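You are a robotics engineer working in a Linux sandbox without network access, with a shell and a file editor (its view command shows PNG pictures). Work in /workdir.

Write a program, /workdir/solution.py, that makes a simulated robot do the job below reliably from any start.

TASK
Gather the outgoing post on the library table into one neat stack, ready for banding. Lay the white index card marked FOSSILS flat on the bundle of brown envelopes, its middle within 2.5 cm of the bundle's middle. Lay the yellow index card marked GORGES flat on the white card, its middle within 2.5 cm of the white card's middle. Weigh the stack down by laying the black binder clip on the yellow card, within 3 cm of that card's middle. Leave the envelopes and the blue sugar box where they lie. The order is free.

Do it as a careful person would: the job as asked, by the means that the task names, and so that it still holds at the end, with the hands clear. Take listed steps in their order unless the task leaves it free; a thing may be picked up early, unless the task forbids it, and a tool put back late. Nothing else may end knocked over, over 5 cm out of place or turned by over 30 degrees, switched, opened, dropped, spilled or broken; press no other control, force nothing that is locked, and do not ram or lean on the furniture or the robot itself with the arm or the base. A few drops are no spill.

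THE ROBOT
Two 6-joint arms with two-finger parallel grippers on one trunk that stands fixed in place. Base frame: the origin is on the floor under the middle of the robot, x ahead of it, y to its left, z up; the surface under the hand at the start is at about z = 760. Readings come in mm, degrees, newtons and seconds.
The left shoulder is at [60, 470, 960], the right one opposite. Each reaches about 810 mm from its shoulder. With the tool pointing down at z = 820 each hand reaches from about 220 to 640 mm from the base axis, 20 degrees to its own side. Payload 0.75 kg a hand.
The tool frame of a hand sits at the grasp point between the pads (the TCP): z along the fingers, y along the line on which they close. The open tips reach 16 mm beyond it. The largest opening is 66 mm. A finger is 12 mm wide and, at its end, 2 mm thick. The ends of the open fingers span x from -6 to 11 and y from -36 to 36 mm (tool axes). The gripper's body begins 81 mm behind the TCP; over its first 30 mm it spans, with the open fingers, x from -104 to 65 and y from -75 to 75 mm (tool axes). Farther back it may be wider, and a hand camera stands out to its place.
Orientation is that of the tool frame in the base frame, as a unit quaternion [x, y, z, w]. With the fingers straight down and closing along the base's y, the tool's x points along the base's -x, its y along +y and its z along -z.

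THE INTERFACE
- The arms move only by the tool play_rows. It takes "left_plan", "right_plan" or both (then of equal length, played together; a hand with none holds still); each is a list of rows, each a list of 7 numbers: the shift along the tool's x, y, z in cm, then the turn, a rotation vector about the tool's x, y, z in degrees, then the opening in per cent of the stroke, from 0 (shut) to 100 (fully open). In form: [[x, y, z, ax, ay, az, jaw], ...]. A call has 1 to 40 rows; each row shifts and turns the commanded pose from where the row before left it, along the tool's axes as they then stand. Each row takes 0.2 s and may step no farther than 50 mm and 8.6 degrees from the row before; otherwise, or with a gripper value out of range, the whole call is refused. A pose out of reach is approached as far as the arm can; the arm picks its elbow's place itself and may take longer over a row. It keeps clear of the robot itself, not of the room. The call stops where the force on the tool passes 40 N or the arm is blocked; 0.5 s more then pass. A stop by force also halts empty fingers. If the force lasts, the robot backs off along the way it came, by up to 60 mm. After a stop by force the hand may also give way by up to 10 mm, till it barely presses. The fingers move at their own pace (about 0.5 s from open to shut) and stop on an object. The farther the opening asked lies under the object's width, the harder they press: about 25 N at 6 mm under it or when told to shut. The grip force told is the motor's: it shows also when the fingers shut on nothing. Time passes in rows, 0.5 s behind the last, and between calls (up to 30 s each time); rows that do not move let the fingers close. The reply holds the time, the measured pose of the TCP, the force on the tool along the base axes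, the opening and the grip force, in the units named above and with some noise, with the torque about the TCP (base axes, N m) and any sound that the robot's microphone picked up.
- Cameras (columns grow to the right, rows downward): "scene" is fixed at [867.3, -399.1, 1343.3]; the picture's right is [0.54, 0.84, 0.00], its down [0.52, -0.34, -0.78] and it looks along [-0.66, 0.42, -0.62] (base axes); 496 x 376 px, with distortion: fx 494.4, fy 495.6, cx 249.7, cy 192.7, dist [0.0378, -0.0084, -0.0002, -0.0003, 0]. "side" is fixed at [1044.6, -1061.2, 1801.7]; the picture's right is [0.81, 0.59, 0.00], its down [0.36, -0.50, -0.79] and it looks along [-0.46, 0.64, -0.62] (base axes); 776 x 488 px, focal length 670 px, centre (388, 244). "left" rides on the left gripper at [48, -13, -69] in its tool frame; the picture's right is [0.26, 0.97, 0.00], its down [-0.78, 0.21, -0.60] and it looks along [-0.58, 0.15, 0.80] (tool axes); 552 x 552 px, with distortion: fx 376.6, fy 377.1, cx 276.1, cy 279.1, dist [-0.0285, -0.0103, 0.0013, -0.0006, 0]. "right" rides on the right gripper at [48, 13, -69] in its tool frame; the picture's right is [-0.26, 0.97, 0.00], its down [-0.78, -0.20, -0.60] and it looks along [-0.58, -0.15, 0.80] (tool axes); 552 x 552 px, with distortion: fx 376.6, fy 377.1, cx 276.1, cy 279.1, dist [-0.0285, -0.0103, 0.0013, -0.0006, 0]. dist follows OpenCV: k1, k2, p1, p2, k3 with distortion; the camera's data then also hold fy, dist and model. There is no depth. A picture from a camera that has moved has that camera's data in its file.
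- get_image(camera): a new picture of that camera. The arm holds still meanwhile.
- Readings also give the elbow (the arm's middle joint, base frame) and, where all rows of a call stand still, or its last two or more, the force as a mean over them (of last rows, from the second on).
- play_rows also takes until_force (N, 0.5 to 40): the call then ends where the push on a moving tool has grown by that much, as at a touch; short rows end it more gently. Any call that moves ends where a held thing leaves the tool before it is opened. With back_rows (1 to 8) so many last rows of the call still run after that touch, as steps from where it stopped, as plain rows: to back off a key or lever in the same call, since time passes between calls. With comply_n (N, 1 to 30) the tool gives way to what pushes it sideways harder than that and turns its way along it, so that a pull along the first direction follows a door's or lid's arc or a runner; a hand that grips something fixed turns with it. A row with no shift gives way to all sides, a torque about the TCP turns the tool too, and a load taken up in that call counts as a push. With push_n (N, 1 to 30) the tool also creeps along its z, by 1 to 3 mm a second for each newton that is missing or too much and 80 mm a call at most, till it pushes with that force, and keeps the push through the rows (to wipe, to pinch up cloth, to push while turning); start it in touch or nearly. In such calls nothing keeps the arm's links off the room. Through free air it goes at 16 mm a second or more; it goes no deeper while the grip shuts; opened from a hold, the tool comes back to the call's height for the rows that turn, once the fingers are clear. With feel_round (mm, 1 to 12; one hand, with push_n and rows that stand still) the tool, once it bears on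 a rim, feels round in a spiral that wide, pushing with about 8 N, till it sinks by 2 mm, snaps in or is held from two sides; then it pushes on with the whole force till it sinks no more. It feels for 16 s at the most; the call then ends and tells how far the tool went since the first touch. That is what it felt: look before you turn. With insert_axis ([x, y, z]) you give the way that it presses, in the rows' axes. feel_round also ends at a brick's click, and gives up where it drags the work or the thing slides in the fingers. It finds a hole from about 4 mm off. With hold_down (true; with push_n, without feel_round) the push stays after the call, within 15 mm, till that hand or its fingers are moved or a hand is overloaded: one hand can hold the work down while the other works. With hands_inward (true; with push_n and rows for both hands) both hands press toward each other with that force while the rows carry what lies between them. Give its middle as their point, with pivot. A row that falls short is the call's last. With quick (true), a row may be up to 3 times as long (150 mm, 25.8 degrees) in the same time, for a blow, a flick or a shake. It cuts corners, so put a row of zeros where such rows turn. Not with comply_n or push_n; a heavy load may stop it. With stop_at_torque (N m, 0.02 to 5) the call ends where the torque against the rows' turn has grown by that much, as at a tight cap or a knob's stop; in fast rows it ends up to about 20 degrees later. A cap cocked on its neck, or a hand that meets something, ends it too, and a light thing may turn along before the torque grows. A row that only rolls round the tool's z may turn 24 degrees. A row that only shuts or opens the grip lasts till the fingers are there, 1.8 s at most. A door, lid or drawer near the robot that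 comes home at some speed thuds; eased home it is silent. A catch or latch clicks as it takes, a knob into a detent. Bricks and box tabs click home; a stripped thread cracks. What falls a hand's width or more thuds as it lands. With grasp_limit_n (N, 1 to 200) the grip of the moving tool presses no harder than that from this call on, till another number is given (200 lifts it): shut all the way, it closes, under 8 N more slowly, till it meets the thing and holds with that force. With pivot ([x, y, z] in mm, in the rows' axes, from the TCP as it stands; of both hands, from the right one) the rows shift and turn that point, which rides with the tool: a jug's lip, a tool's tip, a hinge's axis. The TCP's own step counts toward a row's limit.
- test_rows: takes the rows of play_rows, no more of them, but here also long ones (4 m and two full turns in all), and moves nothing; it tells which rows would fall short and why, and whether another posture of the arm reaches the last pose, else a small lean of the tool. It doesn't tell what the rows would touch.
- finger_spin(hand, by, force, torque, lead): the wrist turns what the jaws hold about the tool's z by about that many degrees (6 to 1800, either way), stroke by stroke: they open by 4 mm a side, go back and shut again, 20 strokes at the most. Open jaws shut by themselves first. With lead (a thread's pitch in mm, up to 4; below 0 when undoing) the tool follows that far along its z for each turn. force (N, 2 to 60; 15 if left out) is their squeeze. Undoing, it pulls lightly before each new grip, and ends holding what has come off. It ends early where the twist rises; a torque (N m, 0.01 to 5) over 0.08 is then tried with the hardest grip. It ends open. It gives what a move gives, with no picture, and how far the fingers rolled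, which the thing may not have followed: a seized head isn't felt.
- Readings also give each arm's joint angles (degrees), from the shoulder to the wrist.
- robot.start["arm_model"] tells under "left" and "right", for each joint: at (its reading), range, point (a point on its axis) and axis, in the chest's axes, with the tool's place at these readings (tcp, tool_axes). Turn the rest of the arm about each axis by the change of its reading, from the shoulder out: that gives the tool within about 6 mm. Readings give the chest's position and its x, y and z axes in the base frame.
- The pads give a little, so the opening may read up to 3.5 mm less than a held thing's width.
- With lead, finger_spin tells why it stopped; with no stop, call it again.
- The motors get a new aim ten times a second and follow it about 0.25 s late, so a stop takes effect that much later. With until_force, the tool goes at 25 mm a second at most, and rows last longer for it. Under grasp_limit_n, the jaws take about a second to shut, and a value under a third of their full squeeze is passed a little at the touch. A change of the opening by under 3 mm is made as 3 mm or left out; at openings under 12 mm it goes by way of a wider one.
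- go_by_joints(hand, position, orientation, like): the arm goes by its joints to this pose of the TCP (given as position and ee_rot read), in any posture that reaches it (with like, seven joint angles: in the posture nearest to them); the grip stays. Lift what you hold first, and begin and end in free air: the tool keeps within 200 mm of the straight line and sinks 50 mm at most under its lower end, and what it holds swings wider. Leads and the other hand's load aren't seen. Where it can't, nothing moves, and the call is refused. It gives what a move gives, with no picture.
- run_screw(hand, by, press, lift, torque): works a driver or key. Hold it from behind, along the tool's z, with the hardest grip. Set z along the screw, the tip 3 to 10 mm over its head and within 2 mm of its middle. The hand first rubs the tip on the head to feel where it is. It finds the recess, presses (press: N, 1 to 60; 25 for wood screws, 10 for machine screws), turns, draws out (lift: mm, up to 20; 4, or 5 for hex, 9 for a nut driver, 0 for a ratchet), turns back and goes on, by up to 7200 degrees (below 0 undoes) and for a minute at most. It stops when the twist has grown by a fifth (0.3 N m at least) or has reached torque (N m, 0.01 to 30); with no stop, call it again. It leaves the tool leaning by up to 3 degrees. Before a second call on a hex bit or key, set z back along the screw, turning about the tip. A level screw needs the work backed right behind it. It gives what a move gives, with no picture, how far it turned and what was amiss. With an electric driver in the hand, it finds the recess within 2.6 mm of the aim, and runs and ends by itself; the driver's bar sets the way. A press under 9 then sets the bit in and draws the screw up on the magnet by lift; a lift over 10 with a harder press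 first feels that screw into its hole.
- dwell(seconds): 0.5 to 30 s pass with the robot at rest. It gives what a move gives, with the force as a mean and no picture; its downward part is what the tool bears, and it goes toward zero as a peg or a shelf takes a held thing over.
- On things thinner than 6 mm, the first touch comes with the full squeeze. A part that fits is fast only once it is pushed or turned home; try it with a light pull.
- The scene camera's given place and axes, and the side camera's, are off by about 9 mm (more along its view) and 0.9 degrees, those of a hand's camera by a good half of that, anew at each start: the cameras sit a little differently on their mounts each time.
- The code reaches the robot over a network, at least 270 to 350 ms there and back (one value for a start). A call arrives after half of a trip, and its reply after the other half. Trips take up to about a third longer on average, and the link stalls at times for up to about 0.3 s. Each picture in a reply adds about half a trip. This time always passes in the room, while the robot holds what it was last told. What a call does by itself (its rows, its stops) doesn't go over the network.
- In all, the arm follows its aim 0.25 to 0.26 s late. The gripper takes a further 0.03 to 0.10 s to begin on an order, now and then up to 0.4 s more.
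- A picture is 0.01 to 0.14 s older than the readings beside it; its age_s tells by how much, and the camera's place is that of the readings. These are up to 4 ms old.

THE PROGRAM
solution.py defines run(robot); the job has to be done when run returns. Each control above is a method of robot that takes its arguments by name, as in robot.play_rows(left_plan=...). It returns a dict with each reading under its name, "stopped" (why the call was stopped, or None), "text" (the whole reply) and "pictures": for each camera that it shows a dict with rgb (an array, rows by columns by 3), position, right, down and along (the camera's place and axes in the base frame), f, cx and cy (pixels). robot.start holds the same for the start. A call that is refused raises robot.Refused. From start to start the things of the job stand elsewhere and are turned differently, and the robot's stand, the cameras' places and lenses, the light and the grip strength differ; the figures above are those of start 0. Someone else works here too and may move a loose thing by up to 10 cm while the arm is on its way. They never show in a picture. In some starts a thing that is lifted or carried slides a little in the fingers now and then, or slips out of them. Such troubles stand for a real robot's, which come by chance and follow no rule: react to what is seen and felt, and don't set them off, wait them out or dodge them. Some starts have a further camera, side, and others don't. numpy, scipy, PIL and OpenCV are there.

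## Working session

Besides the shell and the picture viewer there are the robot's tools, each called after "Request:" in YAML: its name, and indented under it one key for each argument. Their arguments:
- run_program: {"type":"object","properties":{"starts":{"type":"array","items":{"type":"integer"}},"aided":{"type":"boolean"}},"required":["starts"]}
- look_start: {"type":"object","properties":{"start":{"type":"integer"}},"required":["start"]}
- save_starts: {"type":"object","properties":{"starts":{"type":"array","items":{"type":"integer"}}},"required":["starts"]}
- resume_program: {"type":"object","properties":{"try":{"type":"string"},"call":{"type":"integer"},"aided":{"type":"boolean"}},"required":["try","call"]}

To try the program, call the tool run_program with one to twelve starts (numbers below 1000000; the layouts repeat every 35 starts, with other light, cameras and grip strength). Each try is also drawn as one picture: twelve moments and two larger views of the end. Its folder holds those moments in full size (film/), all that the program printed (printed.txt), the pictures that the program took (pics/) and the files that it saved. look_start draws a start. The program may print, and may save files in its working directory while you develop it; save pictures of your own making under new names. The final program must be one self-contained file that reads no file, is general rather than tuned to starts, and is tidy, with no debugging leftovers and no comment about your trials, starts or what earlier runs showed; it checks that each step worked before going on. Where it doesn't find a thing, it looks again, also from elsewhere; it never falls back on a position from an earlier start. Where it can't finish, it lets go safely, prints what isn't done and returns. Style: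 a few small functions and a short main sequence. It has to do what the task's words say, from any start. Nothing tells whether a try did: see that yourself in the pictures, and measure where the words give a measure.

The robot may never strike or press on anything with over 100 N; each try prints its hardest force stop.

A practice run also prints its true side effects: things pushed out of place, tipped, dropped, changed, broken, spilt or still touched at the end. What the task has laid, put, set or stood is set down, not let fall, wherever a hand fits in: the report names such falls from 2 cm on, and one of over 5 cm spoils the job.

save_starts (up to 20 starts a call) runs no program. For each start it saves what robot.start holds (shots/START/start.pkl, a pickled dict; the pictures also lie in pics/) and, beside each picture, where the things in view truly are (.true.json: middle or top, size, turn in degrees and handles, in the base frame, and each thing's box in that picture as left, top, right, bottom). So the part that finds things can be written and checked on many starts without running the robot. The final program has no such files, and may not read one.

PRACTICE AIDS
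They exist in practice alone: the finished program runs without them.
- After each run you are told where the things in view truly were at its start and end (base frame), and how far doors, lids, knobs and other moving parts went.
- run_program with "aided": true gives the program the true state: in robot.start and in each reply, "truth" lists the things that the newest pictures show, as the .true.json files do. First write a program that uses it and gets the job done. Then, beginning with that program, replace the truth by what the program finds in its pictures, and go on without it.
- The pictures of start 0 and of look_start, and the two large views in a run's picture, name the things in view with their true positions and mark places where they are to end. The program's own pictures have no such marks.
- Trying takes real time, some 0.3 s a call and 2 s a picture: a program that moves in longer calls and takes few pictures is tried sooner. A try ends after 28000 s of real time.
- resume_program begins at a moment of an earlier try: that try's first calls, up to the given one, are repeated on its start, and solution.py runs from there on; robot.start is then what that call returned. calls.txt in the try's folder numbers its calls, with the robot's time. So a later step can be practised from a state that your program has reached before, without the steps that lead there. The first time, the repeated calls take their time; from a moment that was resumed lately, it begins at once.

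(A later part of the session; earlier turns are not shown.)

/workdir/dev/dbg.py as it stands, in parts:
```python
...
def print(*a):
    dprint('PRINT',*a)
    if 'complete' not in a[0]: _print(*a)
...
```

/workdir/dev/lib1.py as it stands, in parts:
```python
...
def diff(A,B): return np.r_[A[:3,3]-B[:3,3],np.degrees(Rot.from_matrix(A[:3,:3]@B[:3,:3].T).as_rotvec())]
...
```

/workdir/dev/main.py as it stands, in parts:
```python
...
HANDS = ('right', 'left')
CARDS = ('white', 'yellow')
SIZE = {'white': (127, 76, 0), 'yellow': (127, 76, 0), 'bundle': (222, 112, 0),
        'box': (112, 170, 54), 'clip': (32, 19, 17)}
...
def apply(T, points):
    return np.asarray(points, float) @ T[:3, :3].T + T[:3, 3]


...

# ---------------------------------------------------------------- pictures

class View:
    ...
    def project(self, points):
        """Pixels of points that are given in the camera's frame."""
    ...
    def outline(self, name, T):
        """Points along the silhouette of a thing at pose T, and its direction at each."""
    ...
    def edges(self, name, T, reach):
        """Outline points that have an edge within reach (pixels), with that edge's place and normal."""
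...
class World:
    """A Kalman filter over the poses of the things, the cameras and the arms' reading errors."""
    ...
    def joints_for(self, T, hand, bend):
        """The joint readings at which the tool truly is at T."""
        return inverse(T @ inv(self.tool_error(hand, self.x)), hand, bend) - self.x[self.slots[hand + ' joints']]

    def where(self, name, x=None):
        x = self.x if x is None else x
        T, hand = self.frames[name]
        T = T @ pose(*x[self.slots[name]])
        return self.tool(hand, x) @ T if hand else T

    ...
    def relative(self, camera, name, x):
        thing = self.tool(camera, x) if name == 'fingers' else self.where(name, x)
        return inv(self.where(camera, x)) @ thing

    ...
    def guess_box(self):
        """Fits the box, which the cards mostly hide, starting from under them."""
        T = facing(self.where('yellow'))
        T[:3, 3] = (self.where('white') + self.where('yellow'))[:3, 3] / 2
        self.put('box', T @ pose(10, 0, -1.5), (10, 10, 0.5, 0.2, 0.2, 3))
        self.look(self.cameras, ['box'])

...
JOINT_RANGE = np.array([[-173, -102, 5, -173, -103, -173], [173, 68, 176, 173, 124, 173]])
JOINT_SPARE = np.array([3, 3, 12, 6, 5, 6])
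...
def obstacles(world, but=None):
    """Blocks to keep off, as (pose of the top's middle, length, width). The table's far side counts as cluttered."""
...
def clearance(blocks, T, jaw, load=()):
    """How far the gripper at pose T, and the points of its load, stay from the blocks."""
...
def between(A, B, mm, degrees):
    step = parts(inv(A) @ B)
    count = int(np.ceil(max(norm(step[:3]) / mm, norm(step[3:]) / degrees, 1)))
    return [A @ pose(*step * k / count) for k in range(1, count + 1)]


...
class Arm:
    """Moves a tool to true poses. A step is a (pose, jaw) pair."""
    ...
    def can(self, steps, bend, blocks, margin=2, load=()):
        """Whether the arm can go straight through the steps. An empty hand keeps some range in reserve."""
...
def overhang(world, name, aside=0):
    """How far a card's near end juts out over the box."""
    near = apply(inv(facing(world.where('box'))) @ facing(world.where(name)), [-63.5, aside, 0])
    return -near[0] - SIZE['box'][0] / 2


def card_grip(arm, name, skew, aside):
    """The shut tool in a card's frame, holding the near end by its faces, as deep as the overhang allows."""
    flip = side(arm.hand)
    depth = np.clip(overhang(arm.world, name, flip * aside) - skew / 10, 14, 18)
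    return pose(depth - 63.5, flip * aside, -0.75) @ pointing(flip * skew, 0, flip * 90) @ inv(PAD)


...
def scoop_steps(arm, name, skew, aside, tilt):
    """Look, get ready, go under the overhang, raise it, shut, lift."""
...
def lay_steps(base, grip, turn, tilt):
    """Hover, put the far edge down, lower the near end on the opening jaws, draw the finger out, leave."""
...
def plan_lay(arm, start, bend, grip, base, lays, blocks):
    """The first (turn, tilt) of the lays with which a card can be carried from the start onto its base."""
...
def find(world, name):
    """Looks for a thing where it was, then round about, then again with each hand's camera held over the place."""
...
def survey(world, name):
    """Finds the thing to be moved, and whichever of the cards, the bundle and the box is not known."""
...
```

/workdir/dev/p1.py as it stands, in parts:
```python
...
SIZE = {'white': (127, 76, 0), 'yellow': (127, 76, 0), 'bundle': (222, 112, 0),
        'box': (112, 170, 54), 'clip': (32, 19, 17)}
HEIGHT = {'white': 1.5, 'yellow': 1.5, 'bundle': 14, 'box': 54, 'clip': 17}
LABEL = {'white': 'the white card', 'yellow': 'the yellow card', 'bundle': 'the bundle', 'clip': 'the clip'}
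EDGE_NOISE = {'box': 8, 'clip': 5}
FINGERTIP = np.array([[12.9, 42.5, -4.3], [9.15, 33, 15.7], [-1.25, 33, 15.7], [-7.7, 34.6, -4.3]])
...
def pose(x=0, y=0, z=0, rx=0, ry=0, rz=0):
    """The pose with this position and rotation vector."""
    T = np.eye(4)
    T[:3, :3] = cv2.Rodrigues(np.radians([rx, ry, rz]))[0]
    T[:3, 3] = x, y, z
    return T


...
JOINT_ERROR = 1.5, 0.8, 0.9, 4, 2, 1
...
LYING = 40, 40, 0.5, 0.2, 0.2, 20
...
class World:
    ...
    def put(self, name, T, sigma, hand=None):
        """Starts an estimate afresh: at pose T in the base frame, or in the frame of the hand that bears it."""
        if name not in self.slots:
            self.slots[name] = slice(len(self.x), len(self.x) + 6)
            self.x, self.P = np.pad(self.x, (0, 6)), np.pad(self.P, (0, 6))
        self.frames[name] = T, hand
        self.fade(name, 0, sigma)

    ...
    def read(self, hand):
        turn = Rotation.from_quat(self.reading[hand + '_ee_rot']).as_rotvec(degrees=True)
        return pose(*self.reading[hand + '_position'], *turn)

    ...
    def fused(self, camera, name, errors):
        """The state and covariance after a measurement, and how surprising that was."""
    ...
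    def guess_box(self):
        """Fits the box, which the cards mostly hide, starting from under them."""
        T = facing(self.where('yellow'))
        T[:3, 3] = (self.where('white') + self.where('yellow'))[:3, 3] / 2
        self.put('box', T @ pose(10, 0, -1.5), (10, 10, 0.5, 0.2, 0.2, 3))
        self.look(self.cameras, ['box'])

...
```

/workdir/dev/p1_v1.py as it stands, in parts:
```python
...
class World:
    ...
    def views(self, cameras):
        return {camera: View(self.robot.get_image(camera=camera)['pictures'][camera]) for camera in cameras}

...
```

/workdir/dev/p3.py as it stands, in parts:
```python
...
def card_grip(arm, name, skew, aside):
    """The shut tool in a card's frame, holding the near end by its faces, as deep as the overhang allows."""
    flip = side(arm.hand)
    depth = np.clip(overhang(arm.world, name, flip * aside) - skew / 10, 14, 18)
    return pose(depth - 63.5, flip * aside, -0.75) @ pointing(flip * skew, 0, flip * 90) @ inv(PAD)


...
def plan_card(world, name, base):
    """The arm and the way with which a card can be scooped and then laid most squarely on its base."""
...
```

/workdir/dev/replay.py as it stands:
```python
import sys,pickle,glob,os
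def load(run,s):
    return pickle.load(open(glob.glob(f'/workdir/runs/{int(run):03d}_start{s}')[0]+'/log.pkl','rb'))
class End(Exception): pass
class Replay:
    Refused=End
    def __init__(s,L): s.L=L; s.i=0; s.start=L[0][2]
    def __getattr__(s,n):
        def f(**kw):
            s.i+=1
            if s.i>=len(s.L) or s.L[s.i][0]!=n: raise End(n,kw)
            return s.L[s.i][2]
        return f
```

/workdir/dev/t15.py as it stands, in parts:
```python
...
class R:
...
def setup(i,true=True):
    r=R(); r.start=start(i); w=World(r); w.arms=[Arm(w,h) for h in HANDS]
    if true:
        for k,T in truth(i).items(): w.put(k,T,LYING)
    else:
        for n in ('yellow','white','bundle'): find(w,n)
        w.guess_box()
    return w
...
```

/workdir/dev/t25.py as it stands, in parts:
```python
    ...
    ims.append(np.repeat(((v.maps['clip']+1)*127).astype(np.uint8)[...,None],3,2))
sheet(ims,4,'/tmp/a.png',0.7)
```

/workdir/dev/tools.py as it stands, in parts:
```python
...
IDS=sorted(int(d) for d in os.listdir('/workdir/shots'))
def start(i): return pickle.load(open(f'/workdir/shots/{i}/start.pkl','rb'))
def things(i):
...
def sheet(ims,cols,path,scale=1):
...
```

Request:
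run_program:
  starts: [79,88,92,74,77,78,89,93]
  aided: true

```text
start 79: the program ran to its end; ended at 105 s after 71 calls; force stops 0; side effects: none; picture: runs/021_start79/film.png
truly, at the start (base frame, mm): index card middle [655.0, -662.0, 815.0], turned -45.0 degrees; bundle of envelopes middle [425.0, -811.0, 767.0], turned -15.0 degrees; index card middle [591.0, -726.0, 815.0], turned -45.0 degrees; binder clip middle [460.0, -513.0, 768.0], turned 159.0 degrees
truly, at the end (base frame, mm): index card middle [423.0, -812.0, 775.0], turned -15.0 degrees; bundle of envelopes middle [425.0, -811.0, 767.0], turned -15.0 degrees; index card middle [422.0, -813.0, 778.0], turned -15.0 degrees; binder clip middle [416.0, -825.0, 787.0], turned 159.0 degrees; middle table drawer middle [397.0, -751.0, 653.0], slid to 0.0 (shut 0.0, open 281.0); sugar box middle [639.0, -696.0, 787.0], turned -135.0 degrees; mug middle [375.0, -1096.0, 807.0], turned -115.0 degrees; kitchen scale tare button middle [657.0, -961.0, 779.0], slid to -0.0 (shut 0.0, open 2.0); milk jug middle [594.0, -1103.0, 810.0], turned 45.0 degrees; teaspoon middle [226.0, -1103.0, 767.0], turned -130.0 degrees; kitchen scale middle [757.0, -983.0, 769.0], turned -135.0 degrees; mug middle [311.0, -1230.0, 807.0], turned -165.0 degrees; ink pad middle [870.0, -827.0, 768.0], turned -135.0 degrees
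truly, parts that move: middle table drawer slides from 0 (shut) to 281 (open) mm: 0 at the start, 0 to 0 on the way, 0 at the end; kitchen scale tare button slides from 0 (shut) to 2 (open) mm: -0 at the start, -0 to -0 on the way, -0 at the end; left table drawer slides from 0 (shut) to 281 (open) mm: 0 at the start, 0 to 0 on the way, 0 at the end

start 88: the program ran to its end; ended at 114 s after 78 calls; force stops 0; side effects: none; picture: runs/021_start88/film.png
truly, at the start (base frame, mm): index card middle [470.0, 158.0, 815.0], turned 0.0 degrees; bundle of envelopes middle [347.0, -95.0, 767.0], turned -168.0 degrees; index card middle [470.0, 68.0, 815.0], turned 0.0 degrees; binder clip middle [381.0, 44.0, 768.0], turned -32.0 degrees; sugar box middle [483.0, 123.0, 787.0], turned -90.0 degrees; eraser middle [580.0, 343.0, 766.0], turned -90.0 degrees; mug middle [640.0, -210.0, 807.0], turned -70.0 degrees; teaspoon middle [540.0, -320.0, 767.0], turned -85.0 degrees
truly, at the end (base frame, mm): index card middle [348.0, -94.0, 775.0], turned 22.0 degrees; bundle of envelopes middle [347.0, -95.0, 767.0], turned -168.0 degrees; index card middle [350.0, -92.0, 778.0], turned 23.0 degrees; binder clip middle [359.0, -79.0, 787.0], turned -39.0 degrees; sugar box middle [483.0, 123.0, 787.0], turned -90.0 degrees; teaspoon middle [540.0, -320.0, 767.0], turned -85.0 degrees; mug middle [640.0, -210.0, 807.0], turned -70.0 degrees; eraser middle [580.0, 343.0, 766.0], turned -90.0 degrees; mug middle [690.0, -350.0, 807.0], turned -120.0 degrees
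truly, parts that move: kitchen scale tare button slides from 0 (shut) to 2 (open) mm: -0 at the start, -0 to -0 on the way, -0 at the end; kettle switch turns from 0 (shut) to 14 (open) degrees: 0 at the start, 0 to 0 on the way, 0 at the end
Trouble: the clip is not where it was

start 92: the program ran to its end; ended at 107 s after 65 calls; force stops 0; side effects: none; picture: runs/021_start92/film.png
truly, at the start (base frame, mm): index card middle [470.0, 177.0, 815.0], turned 0.0 degrees; bundle of envelopes middle [471.0, -146.0, 767.0], turned 67.0 degrees; index card middle [470.0, 87.0, 815.0], turned 0.0 degrees; binder clip middle [270.0, -51.0, 768.0], turned 33.0 degrees; sugar box middle [483.0, 142.0, 787.0], turned -90.0 degrees; eraser middle [580.0, 362.0, 766.0], turned -90.0 degrees; kitchen scale tare button middle [744.0, -115.0, 779.0], slid to -0.0 (shut 0.0, open 2.0); mug middle [640.0, -410.0, 807.0], turned -70.0 degrees; book middle [620.0, 510.0, 775.0], turned 38.0 degrees
truly, at the end (base frame, mm): index card middle [471.0, -144.0, 775.0], turned 47.0 degrees; bundle of envelopes middle [471.0, -146.0, 767.0], turned 67.0 degrees; index card middle [469.0, -144.0, 778.0], turned 37.0 degrees; binder clip middle [463.0, -132.0, 787.0], turned 22.0 degrees; kitchen scale tare button middle [744.0, -115.0, 779.0], slid to -0.0 (shut 0.0, open 2.0); sugar box middle [483.0, 142.0, 787.0], turned -90.0 degrees; mug middle [640.0, -410.0, 807.0], turned -70.0 degrees; milk jug middle [800.0, -260.0, 810.0], turned 90.0 degrees; kitchen scale middle [830.0, -60.0, 769.0], turned -90.0 degrees; eraser middle [580.0, 362.0, 766.0], turned -90.0 degrees; teaspoon middle [540.0, -520.0, 767.0], turned -85.0 degrees; kettle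 switch middle [767.0, -431.0, 798.0], turned to 0.0 degrees (shut 0.0, open 14.0); ink pad middle [800.0, 130.0, 768.0], turned -90.0 degrees
truly, parts that move: kitchen scale tare button slides from 0 (shut) to 2 (open) mm: -0 at the start, -0 to -0 on the way, -0 at the end; kettle switch turns from 0 (shut) to 14 (open) degrees: 0 at the start, 0 to 0 on the way, 0 at the end

start 74: the program ran to its end; ended at 109 s after 64 calls; force stops 0; side effects: none; picture: runs/021_start74/film.png
truly, at the start (base frame, mm): index card middle [470.0, 119.0, 815.0], turned 0.0 degrees; bundle of envelopes middle [349.0, -183.0, 767.0], turned 135.0 degrees; index card middle [470.0, 29.0, 815.0], turned 0.0 degrees; binder clip middle [369.0, 40.0, 768.0], turned 59.0 degrees; sugar box middle [483.0, 84.0, 787.0], turned -90.0 degrees; mug middle [640.0, -210.0, 807.0], turned -70.0 degrees; teaspoon middle [540.0, -320.0, 767.0], turned -85.0 degrees; eraser middle [580.0, 304.0, 766.0], turned -90.0 degrees; mug middle [690.0, -350.0, 807.0], turned -120.0 degrees; kettle switch middle [767.0, -231.0, 798.0], turned to 0.0 degrees (shut 0.0, open 14.0); kitchen scale tare button middle [744.0, 85.0, 779.0], slid to -0.0 (shut 0.0, open 2.0); milk jug middle [800.0, -60.0, 810.0], turned 90.0 degrees
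truly, at the end (base frame, mm): index card middle [347.0, -181.0, 775.0], turned 115.0 degrees; bundle of envelopes middle [349.0, -183.0, 767.0], turned 135.0 degrees; index card middle [346.0, -180.0, 778.0], turned 115.0 degrees; binder clip middle [332.0, -171.0, 787.0], turned 58.0 degrees; teaspoon middle [540.0, -320.0, 767.0], turned -85.0 degrees; mug middle [640.0, -210.0, 807.0], turned -70.0 degrees; sugar box middle [483.0, 84.0, 787.0], turned -90.0 degrees; mug middle [690.0, -350.0, 807.0], turned -120.0 degrees; eraser middle [580.0, 304.0, 766.0], turned -90.0 degrees; kettle switch middle [767.0, -231.0, 798.0], turned to 0.0 degrees (shut 0.0, open 14.0)
truly, parts that move: kettle switch turns from 0 (shut) to 14 (open) degrees: 0 at the start, 0 to 0 on the way, 0 at the end; kitchen scale tare button slides from 0 (shut) to 2 (open) mm: -0 at the start, -0 to -0 on the way, -0 at the end

start 77: the program ran to its end; ended at 107 s after 64 calls; force stops 0; side effects: none; picture: runs/021_start77/film.png
truly, at the start (base frame, mm): index card middle [420.0, 207.0, 815.0], turned 0.0 degrees; bundle of envelopes middle [345.0, -145.0, 767.0], turned -65.0 degrees; index card middle [420.0, 117.0, 815.0], turned 0.0 degrees; binder clip middle [253.0, 84.0, 768.0], turned 14.0 degrees; eraser middle [530.0, 392.0, 766.0], turned -90.0 degrees; sugar box middle [433.0, 172.0, 787.0], turned -90.0 degrees; mug middle [590.0, -260.0, 807.0], turned -70.0 degrees; book middle [570.0, 660.0, 775.0], turned 38.0 degrees; ink pad middle [750.0, 280.0, 768.0], turned -90.0 degrees
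truly, at the end (base frame, mm): index card middle [346.0, -146.0, 775.0], turned 76.0 degrees; bundle of envelopes middle [345.0, -145.0, 767.0], turned -65.0 degrees; index card middle [347.0, -148.0, 778.0], turned 67.0 degrees; binder clip middle [343.0, -132.0, 787.0], turned 13.0 degrees; mug middle [590.0, -260.0, 807.0], turned -70.0 degrees; teaspoon middle [490.0, -370.0, 767.0], turned -85.0 degrees; sugar box middle [433.0, 172.0, 787.0], turned -90.0 degrees; eraser middle [530.0, 392.0, 766.0], turned -90.0 degrees; mug middle [640.0, -400.0, 807.0], turned -120.0 degrees; kettle switch middle [717.0, -281.0, 798.0], turned to 0.0 degrees (shut 0.0, open 14.0); kitchen scale tare button middle [694.0, 35.0, 779.0], slid to -0.0 (shut 0.0, open 2.0); milk jug middle [750.0, -110.0, 810.0], turned 90.0 degrees
truly, parts that move: kitchen scale tare button slides from 0 (shut) to 2 (open) mm: -0 at the start, -0 to -0 on the way, -0 at the end; kettle switch turns from 0 (shut) to 14 (open) degrees: 0 at the start, 0 to 0 on the way, 0 at the end

start 78: the program ran to its end; ended at 113 s after 70 calls; force stops 0; side effects: none; picture: runs/021_start78/film.png
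truly, at the start (base frame, mm): index card middle [470.0, 140.0, 815.0], turned 0.0 degrees; bundle of envelopes middle [349.0, -125.0, 767.0], turned -16.0 degrees; index card middle [470.0, 50.0, 815.0], turned 0.0 degrees; binder clip middle [351.0, 14.0, 768.0], turned -57.0 degrees; sugar box middle [483.0, 105.0, 787.0], turned -90.0 degrees; mug middle [640.0, -210.0, 807.0], turned -70.0 degrees; teaspoon middle [540.0, -320.0, 767.0], turned -85.0 degrees; eraser middle [580.0, 325.0, 766.0], turned -90.0 degrees; mug middle [690.0, -350.0, 807.0], turned -120.0 degrees; kettle switch middle [767.0, -231.0, 798.0], turned to 0.0 degrees (shut 0.0, open 14.0); milk jug middle [800.0, -60.0, 810.0], turned 90.0 degrees; kitchen scale tare button middle [744.0, 85.0, 779.0], slid to -0.0 (shut 0.0, open 2.0)
truly, at the end (base frame, mm): index card middle [348.0, -124.0, 775.0], turned -34.0 degrees; bundle of envelopes middle [348.0, -124.0, 767.0], turned -16.0 degrees; index card middle [348.0, -125.0, 778.0], turned -36.0 degrees; binder clip middle [363.0, -117.0, 787.0], turned -57.0 degrees; sugar box middle [484.0, 105.0, 787.0], turned -90.0 degrees; mug middle [640.0, -210.0, 807.0], turned -70.0 degrees; teaspoon middle [540.0, -320.0, 767.0], turned -85.0 degrees; mug middle [690.0, -350.0, 807.0], turned -120.0 degrees; eraser middle [580.0, 325.0, 766.0], turned -90.0 degrees; kettle switch middle [767.0, -231.0, 798.0], turned to 0.0 degrees (shut 0.0, open 14.0)
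truly, parts that move: kettle switch turns from 0 (shut) to 14 (open) degrees: 0 at the start, 0 to 0 on the way, 0 at the end; kitchen scale tare button slides from 0 (shut) to 2 (open) mm: -0 at the start, -0 to -0 on the way, -0 at the end
Trouble: it found no way there; nothing moved

start 89: the program ran to its end; ended at 118 s after 72 calls; force stops 0; side effects: none; picture: runs/021_start89/film.png
truly, at the start (base frame, mm): index card middle [385.0, 145.0, 815.0], turned 0.0 degrees; bundle of envelopes middle [360.0, -124.0, 767.0], turned 144.0 degrees; index card middle [385.0, 55.0, 815.0], turned 0.0 degrees; binder clip middle [288.0, 62.0, 768.0], turned -90.0 degrees; sugar box middle [398.0, 110.0, 787.0], turned -90.0 degrees; eraser middle [496.0, 330.0, 766.0], turned -90.0 degrees; book middle [570.0, 560.0, 775.0], turned 38.0 degrees; mug middle [590.0, -360.0, 807.0], turned -70.0 degrees; kitchen scale tare button middle [694.0, -65.0, 779.0], slid to -0.0 (shut 0.0, open 2.0); ink pad middle [750.0, 180.0, 768.0], turned -90.0 degrees
truly, at the end (base frame, mm): index card middle [360.0, -125.0, 775.0], turned -69.0 degrees; bundle of envelopes middle [360.0, -124.0, 767.0], turned 144.0 degrees; index card middle [360.0, -124.0, 778.0], turned -71.0 degrees; binder clip middle [376.0, -124.0, 787.0], turned -91.0 degrees; sugar box middle [398.0, 110.0, 787.0], turned -90.0 degrees; mug middle [590.0, -360.0, 807.0], turned -70.0 degrees; kitchen scale tare button middle [694.0, -65.0, 779.0], slid to -0.0 (shut 0.0, open 2.0); eraser middle [496.0, 330.0, 766.0], turned -90.0 degrees; teaspoon middle [490.0, -470.0, 767.0], turned -85.0 degrees; milk jug middle [750.0, -210.0, 810.0], turned 90.0 degrees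; book middle [570.0, 560.0, 775.0], turned 38.0 degrees; kettle switch middle [717.0, -381.0, 798.0], turned to 0.0 degrees (shut 0.0, open 14.0); kitchen scale middle [780.0, -10.0, 769.0], turned -90.0 degrees
truly, parts that move: kitchen scale tare button slides from 0 (shut) to 2 (open) mm: -0 at the start, -0 to -0 on the way, -0 at the end; kettle switch turns from 0 (shut) to 14 (open) degrees: 0 at the start, 0 to 0 on the way, 0 at the end

start 93: the program ran to its end; ended at 0 s after 0 calls; force stops 0; side effects: none; picture: runs/021_start93/film.png
truly, at the start (base frame, mm): index card middle [420.0, 124.0, 815.0], turned 0.0 degrees; bundle of envelopes middle [317.0, -173.0, 767.0], turned 166.0 degrees; index card middle [420.0, 34.0, 815.0], turned 0.0 degrees; binder clip middle [252.0, 87.0, 768.0], turned -138.0 degrees; sugar box middle [433.0, 89.0, 787.0], turned -90.0 degrees; eraser middle [530.0, 309.0, 766.0], turned -90.0 degrees; mug middle [590.0, -260.0, 807.0], turned -70.0 degrees; ink pad middle [750.0, 280.0, 768.0], turned -90.0 degrees; kitchen scale tare button middle [694.0, 35.0, 779.0], slid to -0.0 (shut 0.0, open 2.0); teaspoon middle [490.0, -370.0, 767.0], turned -85.0 degrees; kitchen scale middle [780.0, 90.0, 769.0], turned -90.0 degrees
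truly, at the end (base frame, mm): index card middle [420.0, 124.0, 815.0], turned 0.0 degrees; bundle of envelopes middle [317.0, -173.0, 767.0], turned 166.0 degrees; index card middle [420.0, 34.0, 815.0], turned 0.0 degrees; binder clip middle [252.0, 87.0, 768.0], turned -138.0 degrees; sugar box middle [433.0, 89.0, 787.0], turned -90.0 degrees; eraser middle [530.0, 309.0, 766.0], turned -90.0 degrees; mug middle [590.0, -260.0, 807.0], turned -70.0 degrees; ink pad middle [750.0, 280.0, 768.0], turned -90.0 degrees; kitchen scale tare button middle [694.0, 35.0, 779.0], slid to -0.0 (shut 0.0, open 2.0); teaspoon middle [490.0, -370.0, 767.0], turned -85.0 degrees; kitchen scale middle [780.0, 90.0, 769.0], turned -90.0 degrees
truly, parts that move: kitchen scale tare button slides from 0 (shut) to 2 (open) mm: -0 at the start, -0 to -0 on the way, -0 at the end
Trouble: no arm can take the white card and lay it
Trouble: no arm can take the white card and lay it
Trouble: no arm can take the white card and lay it
Trouble: no arm can take the white card and lay it
Trouble: no arm can take the white card and lay it
Trouble: no arm can take the white card and lay it
Trouble: no arm can take the white card and lay it
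Not in place: the white card, the yellow card, the clip
```

```bash
cd /workdir/dev && export OMP_NUM_THREADS=1 OPENBLAS_NUM_THREADS=1; grep -B9 -A6 "found no way" ../runs/021_start78/dbg.txt | cut -c1-150; head -12 ../runs/021_start93/dbg.txt | cut -c1-150 | tail -6; cat > t30.py <<'E'
from t15 import *
from replay import load
def table(w,name='white',base='bundle',tilts=(30,45,60)):
    blocks=obstacles(w,name)
    for arm in w.arms:
        for skew,aside,bend in product(range(20,66,10),(0,),(-1,1)):
            tl=[t for t in (24,34,44) if arm.can(scoop_steps(arm,name,skew,aside,t),bend,blocks,-4)]
            if not tl: continue
            st=scoop_steps(arm,name,skew,aside,tl[0])[-1][0]; g=card_grip(arm,name,skew,aside)
            ok=[(turn,t) for t in tilts for turn in range(-180,180,10) if plan_lay(arm,st,bend,g,base,[(turn,t)],blocks)]
            print(arm.hand[0],skew,bend,tl,{t:[a for a,b in ok if b==t] for t in tilts})
if __name__=='__main__':
    r=R(); r.start=load(21,93)[0][2]; w=World(r); w.arms=[Arm(w,h) for h in HANDS]; survey(w,'white')
    print(w.where('bundle')[:3,3],w.where('white')[:3,3],w.where('box')[:3,3]); table(w); print('truth'); table(setup(23))
E
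python3 t30.py
```

```text
      TRUE index card [ 349 -127  786] -35 tilt 8
      TRUE index card [ 348 -124  775] -34 tilt 0
      TRUE index card [ 348 -125  778] -36 tilt 0
> find yellow
  look#49 sc.bu6 sc.ye9 sc.bo3 ri.bu7 ri.ye9 ri.bo5 le.bu6 le.ye8 | bo(483,100,814;-1) bu(347,-126,772;-16) ye(347,-125,780;-36) | dTCP
> find clip
  look#49 ri.cl8 sc.cl7 | cl(337,4,777;-61) | dTCP
> plan_clip yellow
  PLAN r [ 0.  0. -1.] 100
PRINT Trouble: it found no way there; nothing moved
> find clip
> plan_clip yellow
  PLAN r [ 0.  0. -1.] 100
  travel#50 left [ 299.8  401.1 1078.3] err[-0.2  1.1 -1.7  0.4  0.7  0.1] q[-16 -22 118  42  93 -99]
  travel#51 right [338.4   3.9 851.3] err[-2.  -1.8 -4.3 -0.2  0.1  0.1] q[59 45 60  1 74 27]
  look#52 ri.bo2 ri.cl8 | bo(483,100,814;-1) cl(335,6,777;-57) | dTCP r[-1.6  0.9  0. ]
> find yellow
  look#0 sc.ye9 ri.ye2 | ye(421,30,816;-0) | dTCP r[-3.4 -1.5 -0.9]
> find white
  look#0 sc.wh8 | wh(420,120,815;0) | dTCP
> find bundle
  look#0 sc.bu9 ri.bu6 | bu(308,-174,774;-14) | dTCP r[-2.8  1.3 -1.9]
[ 311.  -176.3  773.9] [415.8 118.6 815.5] [420.3  80.2 814.1]
truth
r 20 -1 [24, 34, 44] {30: [-120, -110, -100, -90, -80, -70, -60], 45: [], 60: [90]}
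r 20 1 [24, 34] {30: [], 45: [90], 60: [50, 60, 70, 80, 90]}
r 30 -1 [24, 34, 44] {30: [-120, -110, -100, -90, -80, -70], 45: [], 60: []}
r 30 1 [24, 34] {30: [], 45: [], 60: [50, 60, 70, 80]}
r 40 -1 [24, 34] {30: [], 45: [], 60: []}
r 40 1 [24, 34] {30: [], 45: [], 60: []}
r 50 -1 [24] {30: [], 45: [], 60: []}
r 50 1 [24] {30: [], 45: [], 60: []}
l 20 -1 [24, 34, 44] {30: [], 45: [], 60: []}
l 20 1 [24, 34, 44] {30: [], 45: [], 60: []}
l 30 -1 [24, 34] {30: [], 45: [], 60: []}
l 30 1 [24, 34] {30: [], 45: [], 60: []}
l 40 -1 [24, 34, 44] {30: [], 45: [], 60: []}
l 50 -1 [24, 34, 44] {30: [], 45: [], 60: []}
l 60 -1 [24, 34, 44] {30: [], 45: [], 60: []}
l 60 1 [24, 34, 44] {30: [], 45: [], 60: []}
```

```bash
cd /workdir/dev && export OMP_NUM_THREADS=1 OPENBLAS_NUM_THREADS=1; cat > t31.py <<'E'
from t15 import *
from replay import load
ims=[]
for st in (load(21,93)[0][2],start(5041),start(29),start(5)):
    r=R(); r.start=st; st['pictures'].pop('side',None); w=World(r); w.arms=[Arm(w,h) for h in HANDS]; survey(w,'white')
    print(round(overhang(w,'white')),{c:v.seen.get('box') for c,v in w.views.items()})
    v=w.views['scene']; T=w.relative('scene','box',w.x); c=v.project(T[:3,3]).astype(int); S=3
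    x0,y0=max(c[0]-62,0),max(c[1]-45,0)
    for img in (v.rgb.astype(np.uint8),np.repeat(((v.maps['box']+1)*127).astype(np.uint8)[...,None],3,2)):
        im=cv2.resize(img[y0:y0+115,x0:x0+125],None,fx=S,fy=S,interpolation=cv2.INTER_CUBIC)
        for p in v.project(apply(T,v.outline('box',T)[0])): cv2.circle(im,tuple(np.int32((p-[x0,y0]+.5)*S)),1,(0,255,0),-1)
        for p in v.edges('box',T,3)[1]: cv2.circle(im,tuple(np.int32((p-[x0,y0]+.5)*S)),1,(255,0,0),-1)
        ims.append(im)
sheet(ims[::2]+ims[1::2],4,'/tmp/a.png',1)
E
python3 t31.py
```

```text
12 {'scene': np.float64(0.49166666666666664), 'right': 0, 'left': 0}
17 {'scene': np.float64(0.15), 'right': 0, 'left': np.float64(0.175)}
12 {'scene': np.float64(0.45), 'right': 0, 'left': np.float64(0.16666666666666666)}
20 {'scene': np.float64(0.5), 'right': 0, 'left': np.float64(0.30833333333333335)}
```

View /tmp/a.png

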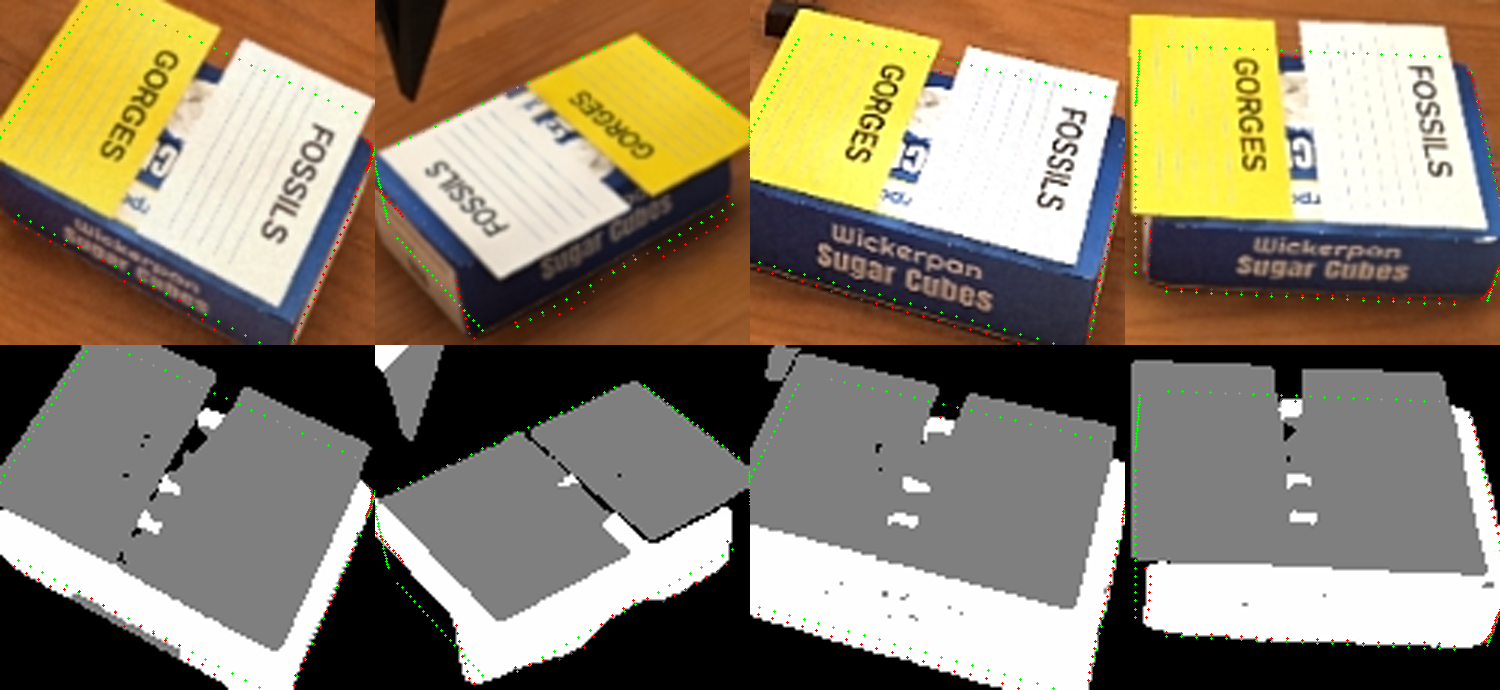

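```bash
cd /workdir/dev && export OMP_NUM_THREADS=1 OPENBLAS_NUM_THREADS=1; cat > t32.py <<'E'
from t15 import *
from replay import load
import copy
res={}
for st in [load(21,93)[0][2]]+[start(i) for i in IDS[::2]]+[start(29),start(5041),start(5005)]:
  for drop in (0,1):
    r=R(); r.start=st
    if drop: st['pictures'].pop('side',None)
    w=World(r); w.arms=[Arm(w,h) for h in HANDS]
    for n in ('yellow','white','bundle'): find(w,n)
    x,P,fr,sl=w.x.copy(),w.P.copy(),dict(w.frames),dict(w.slots)
    for h in (54,51,49):
        SIZE['box']=(112,170,h); w.x,w.P,w.frames,w.slots=x.copy(),P.copy(),dict(fr),dict(sl)
        for v in w.views.values(): v.seen.pop('box',None)
        w.guess_box(); res.setdefault((h,drop),[]).append([overhang(w,n) for n in CARDS])
for k,v in sorted(res.items()): v=np.array(v); print(k,'%.1f +- %.1f  min %.0f max %.0f'%(v.mean(),v.std(),v.min(),v.max()))
E
timeout 570 python3 t32.py
```

```text
(49, 0) 18.7 +- 1.8  min 11 max 22
(49, 1) 18.9 +- 2.1  min 12 max 24
(51, 0) 18.3 +- 1.7  min 11 max 21
(51, 1) 18.4 +- 1.9  min 12 max 22
(54, 0) 17.7 +- 1.7  min 11 max 20
(54, 1) 17.9 +- 1.7  min 12 max 22
```

```bash
cd /workdir/dev && export OMP_NUM_THREADS=1 OPENBLAS_NUM_THREADS=1; cat > t32.py <<'E'
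from t15 import *
from replay import load
for tag,st in [(93,load(21,93)[0][2])]+[(i,start(i)) for i in (29,5041,5005,5,0)]:
  out=str(tag)
  for drop in (0,1):
    r=R(); r.start=st
    if drop: st['pictures'].pop('side',None)
    w=World(r); w.arms=[Arm(w,h) for h in HANDS]
    for n in ('yellow','white','bundle'): find(w,n)
    x,P,fr,sl=w.x.copy(),w.P.copy(),dict(w.frames),dict(w.slots)
    out+=' |'
    for h in (54,50,46):
        SIZE['box']=(112,170,h); w.x,w.P,w.frames,w.slots=x.copy(),P.copy(),dict(fr),dict(sl)
        for v in w.views.values(): v.seen.pop('box',None)
        w.guess_box(); out+=' %.0f/%.0f'%tuple(overhang(w,n) for n in CARDS)
  print(out, st['pictures']['scene']['position'])
E
python3 t32.py; grep -h '"sugar box"' -A12 ../shots/29/pics/000_scene.true.json | tr -d ' \n' | cut -c1-300; python3 -c "
from tools import *
print({tuple(things(i)['box']['size']) for i in IDS}, {tuple(things(i)['white']['size']) for i in IDS}, {tuple(things(i)['bundle']['size']) for i in IDS}, {tuple(things(i)['clip']['size']) for i in IDS if 'clip' in things(i)})"
```

```text
93 | 12/13 13/14 15/16 | 12/13 13/14 15/16 [ 762.8  209.  1464.3]
29 | 12/13 12/13 12/13 | 12/13 13/14 12/13 [ 964.3  164.5 1319.4]
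5041 | 11/15 19/21 16/17 | 17/17 15/15 12/13 [-135.1  424.  1364.4]
5005 | 12/16 13/17 21/21 | 17/17 17/17 17/17 [ 426.9 -714.3 1300.4]
5 | 19/19 20/20 21/21 | 20/20 21/21 22/22 [ 911.3   32.9 1413.1]
0 | 19/20 20/21 21/23 | 20/20 21/22 22/23 [ 867.3 -399.1 1343.3]
{"time_s":0.0,"things":[{"name":"indexcard","centre":[420.0,112.0,815.0],"size":[127.0,76.0,2.0],"yaw":0.0,"tilt":0,"foot_top_z":[813.0,817.0],"box":[308,249,380,322]},{"name":"bundleofenvelopes","centre":[419.0,-182.0,767.0],"size":[224.0,114.0,14.0],"yaw":-7.0,"tilt":0,"foot_top_z":[760.0,774.0],"
{(170.0, 112.0, 54.0)} {(127.0, 76.0, 2.0)} {(224.0, 114.0, 14.0)} {(32.0, 53.0, 17.0)}
```

```bash
cd /workdir/dev && export OMP_NUM_THREADS=1 OPENBLAS_NUM_THREADS=1; python3 - <<'E'
def sub(f,a,b):
    s=open(f).read(); assert s.count(a)==1,(f,a,s.count(a)); open(f,'w').write(s.replace(a,b))
sub('p3.py','- skew / 10, 14, 18)','- skew / 10, 11, 18)')
sub('p1.py',"'box': (112, 170, 54), 'clip'","'box': (112, 170, 51), 'clip'")
sub('p1.py',"EDGE_NOISE = {'box': 8,","EDGE_NOISE = {'box': 16,")
sub('p1.py','''        self.put('box', T @ pose(10, 0, -1.5), (10, 10, 0.5, 0.2, 0.2, 3))
''','''        self.put('box', T @ pose(13, 0, -1.5), (30, 10, 0.5, 0.2, 0.2, 3))
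        self.x, self.P, _ = self.fused('yellow', 'box', lambda T: (abs(T[0, 3:]) - 13) / 2.5)
''')
sub('t32.py','(54,50,46)','(51,)')
E
python3 t32.py; cat > t33.py <<'E'
from t15 import *
N=int(sys.argv[1]); rng=np.random.default_rng(int(sys.argv[2]))
for i in list(map(int,sys.argv[3:])) or range(35):
    res=[]; t0=time.time()
    for k in range(N):
        w=setup(i); S=pose(*rng.normal(0,7,2))
        for n in ('white','yellow','box','bundle'):
            T=S@w.where(n)@pose(*rng.normal(0,4 if n=='bundle' else 1.5,2),rz=rng.normal(0,1)); w.put(n,T,LYING)
        for h in HANDS: w.x[w.slots[h+' joints']]=rng.normal(0,1,6)*JOINT_ERROR*.7
        o=''
        try:
            for n,b in (('white','bundle'),('yellow','white')):
                a,bend,sc,lay=plan_card(w,n,b); o+=f'{a.hand[0]}{(lay[0]+90)%180-90}'+{30:'',45:'s',60:'S'}.get(lay[1],'?')
                w.put(n,w.where(b)@pose(*rng.normal(0,3,2),2,rz=lay[0]+rng.normal(0,2)),LYING)
        except Stuck: o+='NONE'
        res.append(o)
    print(i,*res,f'{(time.time()-t0)/N:.0f}s',flush=True)
E
nohup python3 t33.py 6 1 > /tmp/t33.txt 2>&1 &
sleep 540; cat /tmp/t33.txt
```

```text
93 | 20/20 | 20/20 [ 762.8  209.  1464.3]
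29 | 20/21 | 19/21 [ 964.3  164.5 1319.4]
5041 | 20/21 | 20/21 [-135.1  424.  1364.4]
5005 | 19/21 | 20/20 [ 426.9 -714.3 1300.4]
5 | 20/20 | 21/20 [ 911.3   32.9 1413.1]
0 | 20/21 | 20/21 [ 867.3 -399.1 1343.3]
0 r0r0 r0r0 r0r0 r0sr0 r0r0 r0r0s 1s
1 r0r0 r0r0 r0r0 r0r0 r0r0 r0r0 1s
2 r30r0s l0sr10 l0r0s r30r0 r0sr0 l0sr10s 2s
3 r10sr0s r10sr0s r20sr0 r10sr0s l-70r0 r20r0 2s
4 r-20r0s r-20r0s r-30r0 r-20r0 r-20r0s r-20r-10s 4s
5 r0r0 l-10sr0s l-10sr0s l-10sr0s l0sr0 l0sr0 1s
6 r0r0 r0r0 r0r0 r0r0 r0r0 r0r0 1s
7 NONE r-30sr0 l0r0 r-30r0 r-40r0 r-40r0 2s
8 l-10sl0 l-10l0 l-20l0 l-10l0 r40r0 l-30l0 4s
9 r0r0 r0r0 r0r0 r0r0 r0r0 r0r0 1s
10 r0r0 r0r0 r0r0 r0r0 r0r0 r0r0 1s
11 r0r0 r0r0 r0r0 r0r0 r0r0 r0r0 1s
12 l0l0 l0l0 l0l0 l-10l0 l-10l0 l-10l0 2s
13 r20r0 r20r0 r20r0 r20r0 r20r0 r30r0 2s
14 r0r0 r0r0 r0r0 r0r0 r0r0 r0r0 1s
15 r0r0 r0r0 r0r0 r0r0 r0r0 r0r0 1s
16 r0r0 r0r0 r0r0 r0r0 r0r0 r0r0 1s
17 r10sr0 r10sr0s r10sr0s r10sr0s l-60sr0 r10sr0s 1s
18 r20r0 r20r0 r20r0 r10r0 r20r0 r20r0 2s
19 r-20sr-10s r-20sr0s r-30sr0 r-20sr0s r-10sr0s r-20sr0s 5s
20 r0r0 r0r0 l0r0 r0r0 r0r0 r0r0 1s
21 r0r0 r0r0 r0r0 r0r0 r0r0 r0r0 1s
22 r-10r0 r-20r0 l-60r0 l-70r0 r-30r0 l-50r0 2s
23 r50r0 r60r0 r50r0 r50r0 r-50r0s r50r0 7s
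24 r0r0 r0r0 r0r0 r0r0 r0r0 r0r0 1s
25 NONE NONE NONE r0r0 NONE NONE 3s
26 r0r0 r0r0 r0r0 r0r0 r0r0 r0r0 1s
27 r0r0 r0r0 r0r0 r0r0 r0r0 r0r0 1s
28 r-20r0s r-20r0 r-20r0s r-20r0s r-30r0 r-20r0 4s
29 r0r0 r0r0 r0r0 r0r0 r0r0 r0r0 1s
30 r0r0 r0r0 r0r0 r0r0 r0r0 r0r0 1s
31 r10r0 r10r0 r20r0 r20r0 r10r0 r20r0 1s
32 l0l0 l10l0 l0l0 r-20r0 l10l0 l0l0 3s
33 r0r0 r0r0 r0r0 r0r0 r0r0 r0r0 1s
34 r0r0 r0r0 r0r0 r0r0 r0r0 r0r0 1s
```

```bash
cd /workdir/dev && export OMP_NUM_THREADS=1 OPENBLAS_NUM_THREADS=1; cat > t34.py <<'E'
from t15 import *
def why(arm,S,bend,blocks,margin):
    w=arm.world
    path=S[:1]+[(T,j) for (A,_),(B,j) in zip(S,S[1:]) for T in between(A,B,40,12)]
    Q=np.array([w.joints_for(T,arm.hand,bend) for T,_ in path])
    if np.isnan(Q).any(): return 'far'
    bad=[f'q{k+1}' for k in range(6) if (Q[:,k]<JOINT_RANGE[0][k]+JOINT_SPARE[k]).any() or (Q[:,k]>JOINT_RANGE[1][k]-JOINT_SPARE[k]).any()]
    if (abs(Q[:,4])<15).any(): bad.append('sg')
    if (abs(np.diff(Q,axis=0))>45).any(): bad.append('jp')
    c=np.array([[clearance([b],T,j) for b in blocks] for T,j in path])
    if c.min()<margin: k=np.unravel_index(c.argmin(),c.shape); bad.append(f'b{k[1]}@{k[0]}:{c.min():.0f}')
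    return '+'.join(bad) or 'OK'
if __name__=='__main__':
  for i in map(int,sys.argv[1:]):
    w=setup(i); print(i,'white',w.where('white')[:2,3],'bundle',w.where('bundle')[:2,3],round(np.degrees(np.arctan2(*w.where('bundle')[1::-1,0]))))
    for name in CARDS:
      blocks=obstacles(w,name)
      for arm in w.arms:
        for skew in (20,30,40,55):
            o=[]
            for tilt in (24,34,44):
                r=[why(arm,scoop_steps(arm,name,skew,0,tilt),b,blocks,-4) for b in (-1,1)]; o.append(min(r,key=len))
            print(' ',name[0],arm.hand[0],skew,*o,end=' |')
        print()
E
python3 t34.py 25 7
```

```text
25 white [364.  95.] bundle [ 341. -177.] -121
  w r 20 b1@2:-25 b1@2:-11 b1@5:-7 |  w r 30 b1@2:-23 b1@2:-8 OK |  w r 40 b1@2:-13 b1@2:-4 sg |  w r 55 OK b6@3:-9 sg+b6@3:-12 |
  w l 20 b1@2:-25 b1@2:-11 b1@5:-7 |  w l 30 b1@2:-23 b1@2:-8 OK |  w l 40 b1@2:-13 b1@2:-4 OK |  w l 55 OK OK OK |
  y r 20 b1@2:-25 b1@2:-11 b1@6:-7 |  y r 30 b1@2:-23 b1@2:-8 OK |  y r 40 b1@2:-13 b1@2:-4 sg |  y r 55 OK OK OK |
  y l 20 b1@2:-25 b1@2:-11 b1@6:-7 |  y l 30 b1@2:-23 b1@2:-8 OK |  y l 40 b1@2:-13 b1@2:-4 sg+b4@3:-4 |  y l 55 b4@3:-5 b4@3:-14 b4@3:-15 |
7 white [420. 207.] bundle [ 345. -145.] -65
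  w r 20 far far far |  w r 30 q2 q2 q2 |  w r 40 q2 q2 q2 |  w r 55 sg sg+jp+b6@3:-9 q2+sg+jp+b6@3:-12 |
  w l 20 OK OK OK |  w l 30 OK OK sg |  w l 40 OK OK OK |  w l 55 OK OK OK |
  y r 20 OK OK OK |  y r 30 OK OK OK |  y r 40 OK OK sg |  y r 55 OK sg q6+sg+jp |
  y l 20 OK OK OK |  y l 30 OK OK sg |  y l 40 OK OK b4@3:-4 |  y l 55 b4@3:-5 b4@3:-14 b4@3:-15 |
```

```bash
cd /workdir/dev && export OMP_NUM_THREADS=1 OPENBLAS_NUM_THREADS=1; cat > t35.py <<'E'
from t34 import *
import collections
rng=np.random.default_rng(3)
def perturb(i):
    w=setup(i); S=pose(*rng.normal(0,7,2))
    for n in ('white','yellow','box','bundle'): w.put(n,S@w.where(n)@pose(*rng.normal(0,4 if n=='bundle' else 1.5,2),rz=rng.normal(0,1)),LYING)
    for h in HANDS: w.x[w.slots[h+' joints']]=rng.normal(0,1,6)*JOINT_ERROR*.7
    return w
for i,need in ((25,2),(7,2)):
    got=0
    for k in range(25):
        w=perturb(i)
        try: plan_card(w,'white','bundle'); continue
        except Stuck: pass
        print(i,k,w.where('white')[:2,3],w.where('bundle')[:2,3]); blocks=obstacles(w,'white')
        for arm in w.arms:
            sc=[(s,b,t) for s,b,t in product(range(20,66,5),(-1,1),(24,34,44)) if arm.can(scoop_steps(arm,'white',s,0,t),b,blocks,-4)]
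            print('  ',arm.hand,'scoops',sorted({s*b for s,b,t in sc}))
            for s in sorted({s for s,b,t in sc})[::3]:
                g=card_grip(arm,'white',s,0)
                print('      lays skew',s,{(b,t):[a for a in range(-180,180,10) if arm.can(lay_steps(w.where('bundle'),g,a,t),b,blocks)] for b in (-1,1) for t in (30,45,60)})
        got+=1
        if got==need: break
E
python3 t35.py | sed 's/, /,/g; s/: /:/g' | cut -c1-330
```

```text
25 4 [358.3  96.8] [ 326.5 -173.2]
   right scoops [-55,55]
      lays skew 55 {(-1,30):[150,160],(-1,45):[],(-1,60):[],(1,30):[150,160],(1,45):[150,160],(1,60):[]}
   left scoops [-65,-60,-55,-50,-45,-40,60,65]
      lays skew 40 {(-1,30):[],(-1,45):[],(-1,60):[],(1,30):[],(1,45):[],(1,60):[]}
      lays skew 55 {(-1,30):[],(-1,45):[],(-1,60):[],(1,30):[],(1,45):[],(1,60):[]}
25 6 [357.3  91.2] [ 332.1 -182.3]
   right scoops [-50,-45,-40,-35,35,45,50]
      lays skew 35 {(-1,30):[160,170],(-1,45):[],(-1,60):[],(1,30):[160,170],(1,45):[150,160,170],(1,60):[140,150,160]}
      lays skew 50 {(-1,30):[150,160],(-1,45):[140],(-1,60):[],(1,30):[150,160],(1,45):[140,150,160],(1,60):[140,150]}
   left scoops [-65,-60,-55,-50,-45,-40,60,65]
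      lays skew 40 {(-1,30):[],(-1,45):[],(-1,60):[],(1,30):[],(1,45):[],(1,60):[]}
      lays skew 55 {(-1,30):[],(-1,45):[],(-1,60):[],(1,30):[],(1,45):[],(1,60):[]}
7 2 [421.7 199.5] [ 344.2 -150.9]
   right scoops [-50,-45,-40,40,45]
      lays skew 40 {(-1,30):[90,100,110,120,130],(-1,45):[],(-1,60):[],(1,30):[90,100,110,120,130],(1,45):[-50,90,100,110,120,130,140],(1,60):[-60,-50,70,80,90,100,110,120,130]}
   left scoops [-65,-60,-55,-50,-45,-40,-35,-30,-25,-20,20,25,30,45,50,55,60,65]
      lays skew 20 {(-1,30):[],(-1,45):[-30,-20,-10,0,10],(-1,60):[0,10,20],(1,30):[-30,-20,-10,0],(1,45):[-30,-20,-10,0],(1,60):[0,10,20,30,40,50]}
      lays skew 35 {(-1,30):[30],(-1,45):[-10,0],(-1,60):[0,10,20,30,40],(1,30):[-10,0,10,20],(1,45):[-10,0,10,20],(1,60):[0,10,20,30]}
      lays skew 50 {(-1,30):[40],(-1,45):[],(-1,60):[10,20,30,40],(1,30):[0,10,20,30,40],(1,45):[10,20,30,40],(1,60):[10,20,30,40]}
      lays skew 65 {(-1,30):[],(-1,45):[],(-1,60):[],(1,30):[],(1,45):[],(1,60):[]}
7 3 [419.1 201.3] [ 347.7 -150. ]
   right scoops [-45,-40,40,45]
      lays skew 40 {(-1,30):[90,100,110,120,130,140],(-1,45):[],(-1,60):[],(1,30):[-40,90,100,110,120,130,140],(1,45):[-40,90,100,110,120,130,140],(1,60):[-60,-50,70,80,90,100,110,120,130,140]}
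   left scoops [-65,-60,-55,-50,-45,-40,-35,-30,-25,-20,20,25,30,45,50,55,60,65]
      lays skew 20 {(-1,30):[],(-1,45):[-20,-10,0,10],(-1,60):[0,10,50,60],(1,30):[-30,-20,-10,0],(1,45):[-20,-10,0],(1,60):[0,10,20,30,40,50]}
      lays skew 35 {(-1,30):[30],(-1,45):[-10,0],(-1,60):[10,20,30,40,60],(1,30):[-10,0,10,20],(1,45):[-10,0,10,20],(1,60):[10,20,30]}
      lays skew 50 {(-1,30):[40],(-1,45):[],(-1,60):[10,20,30,40,50],(1,30):[10,20,30,40],(1,45):[10,20,30,40],(1,60):[10,20,30,40]}
      lays skew 65 {(-1,30):[],(-1,45):[],(-1,60):[],(1,30):[],(1,45):[],(1,60):[]}
```

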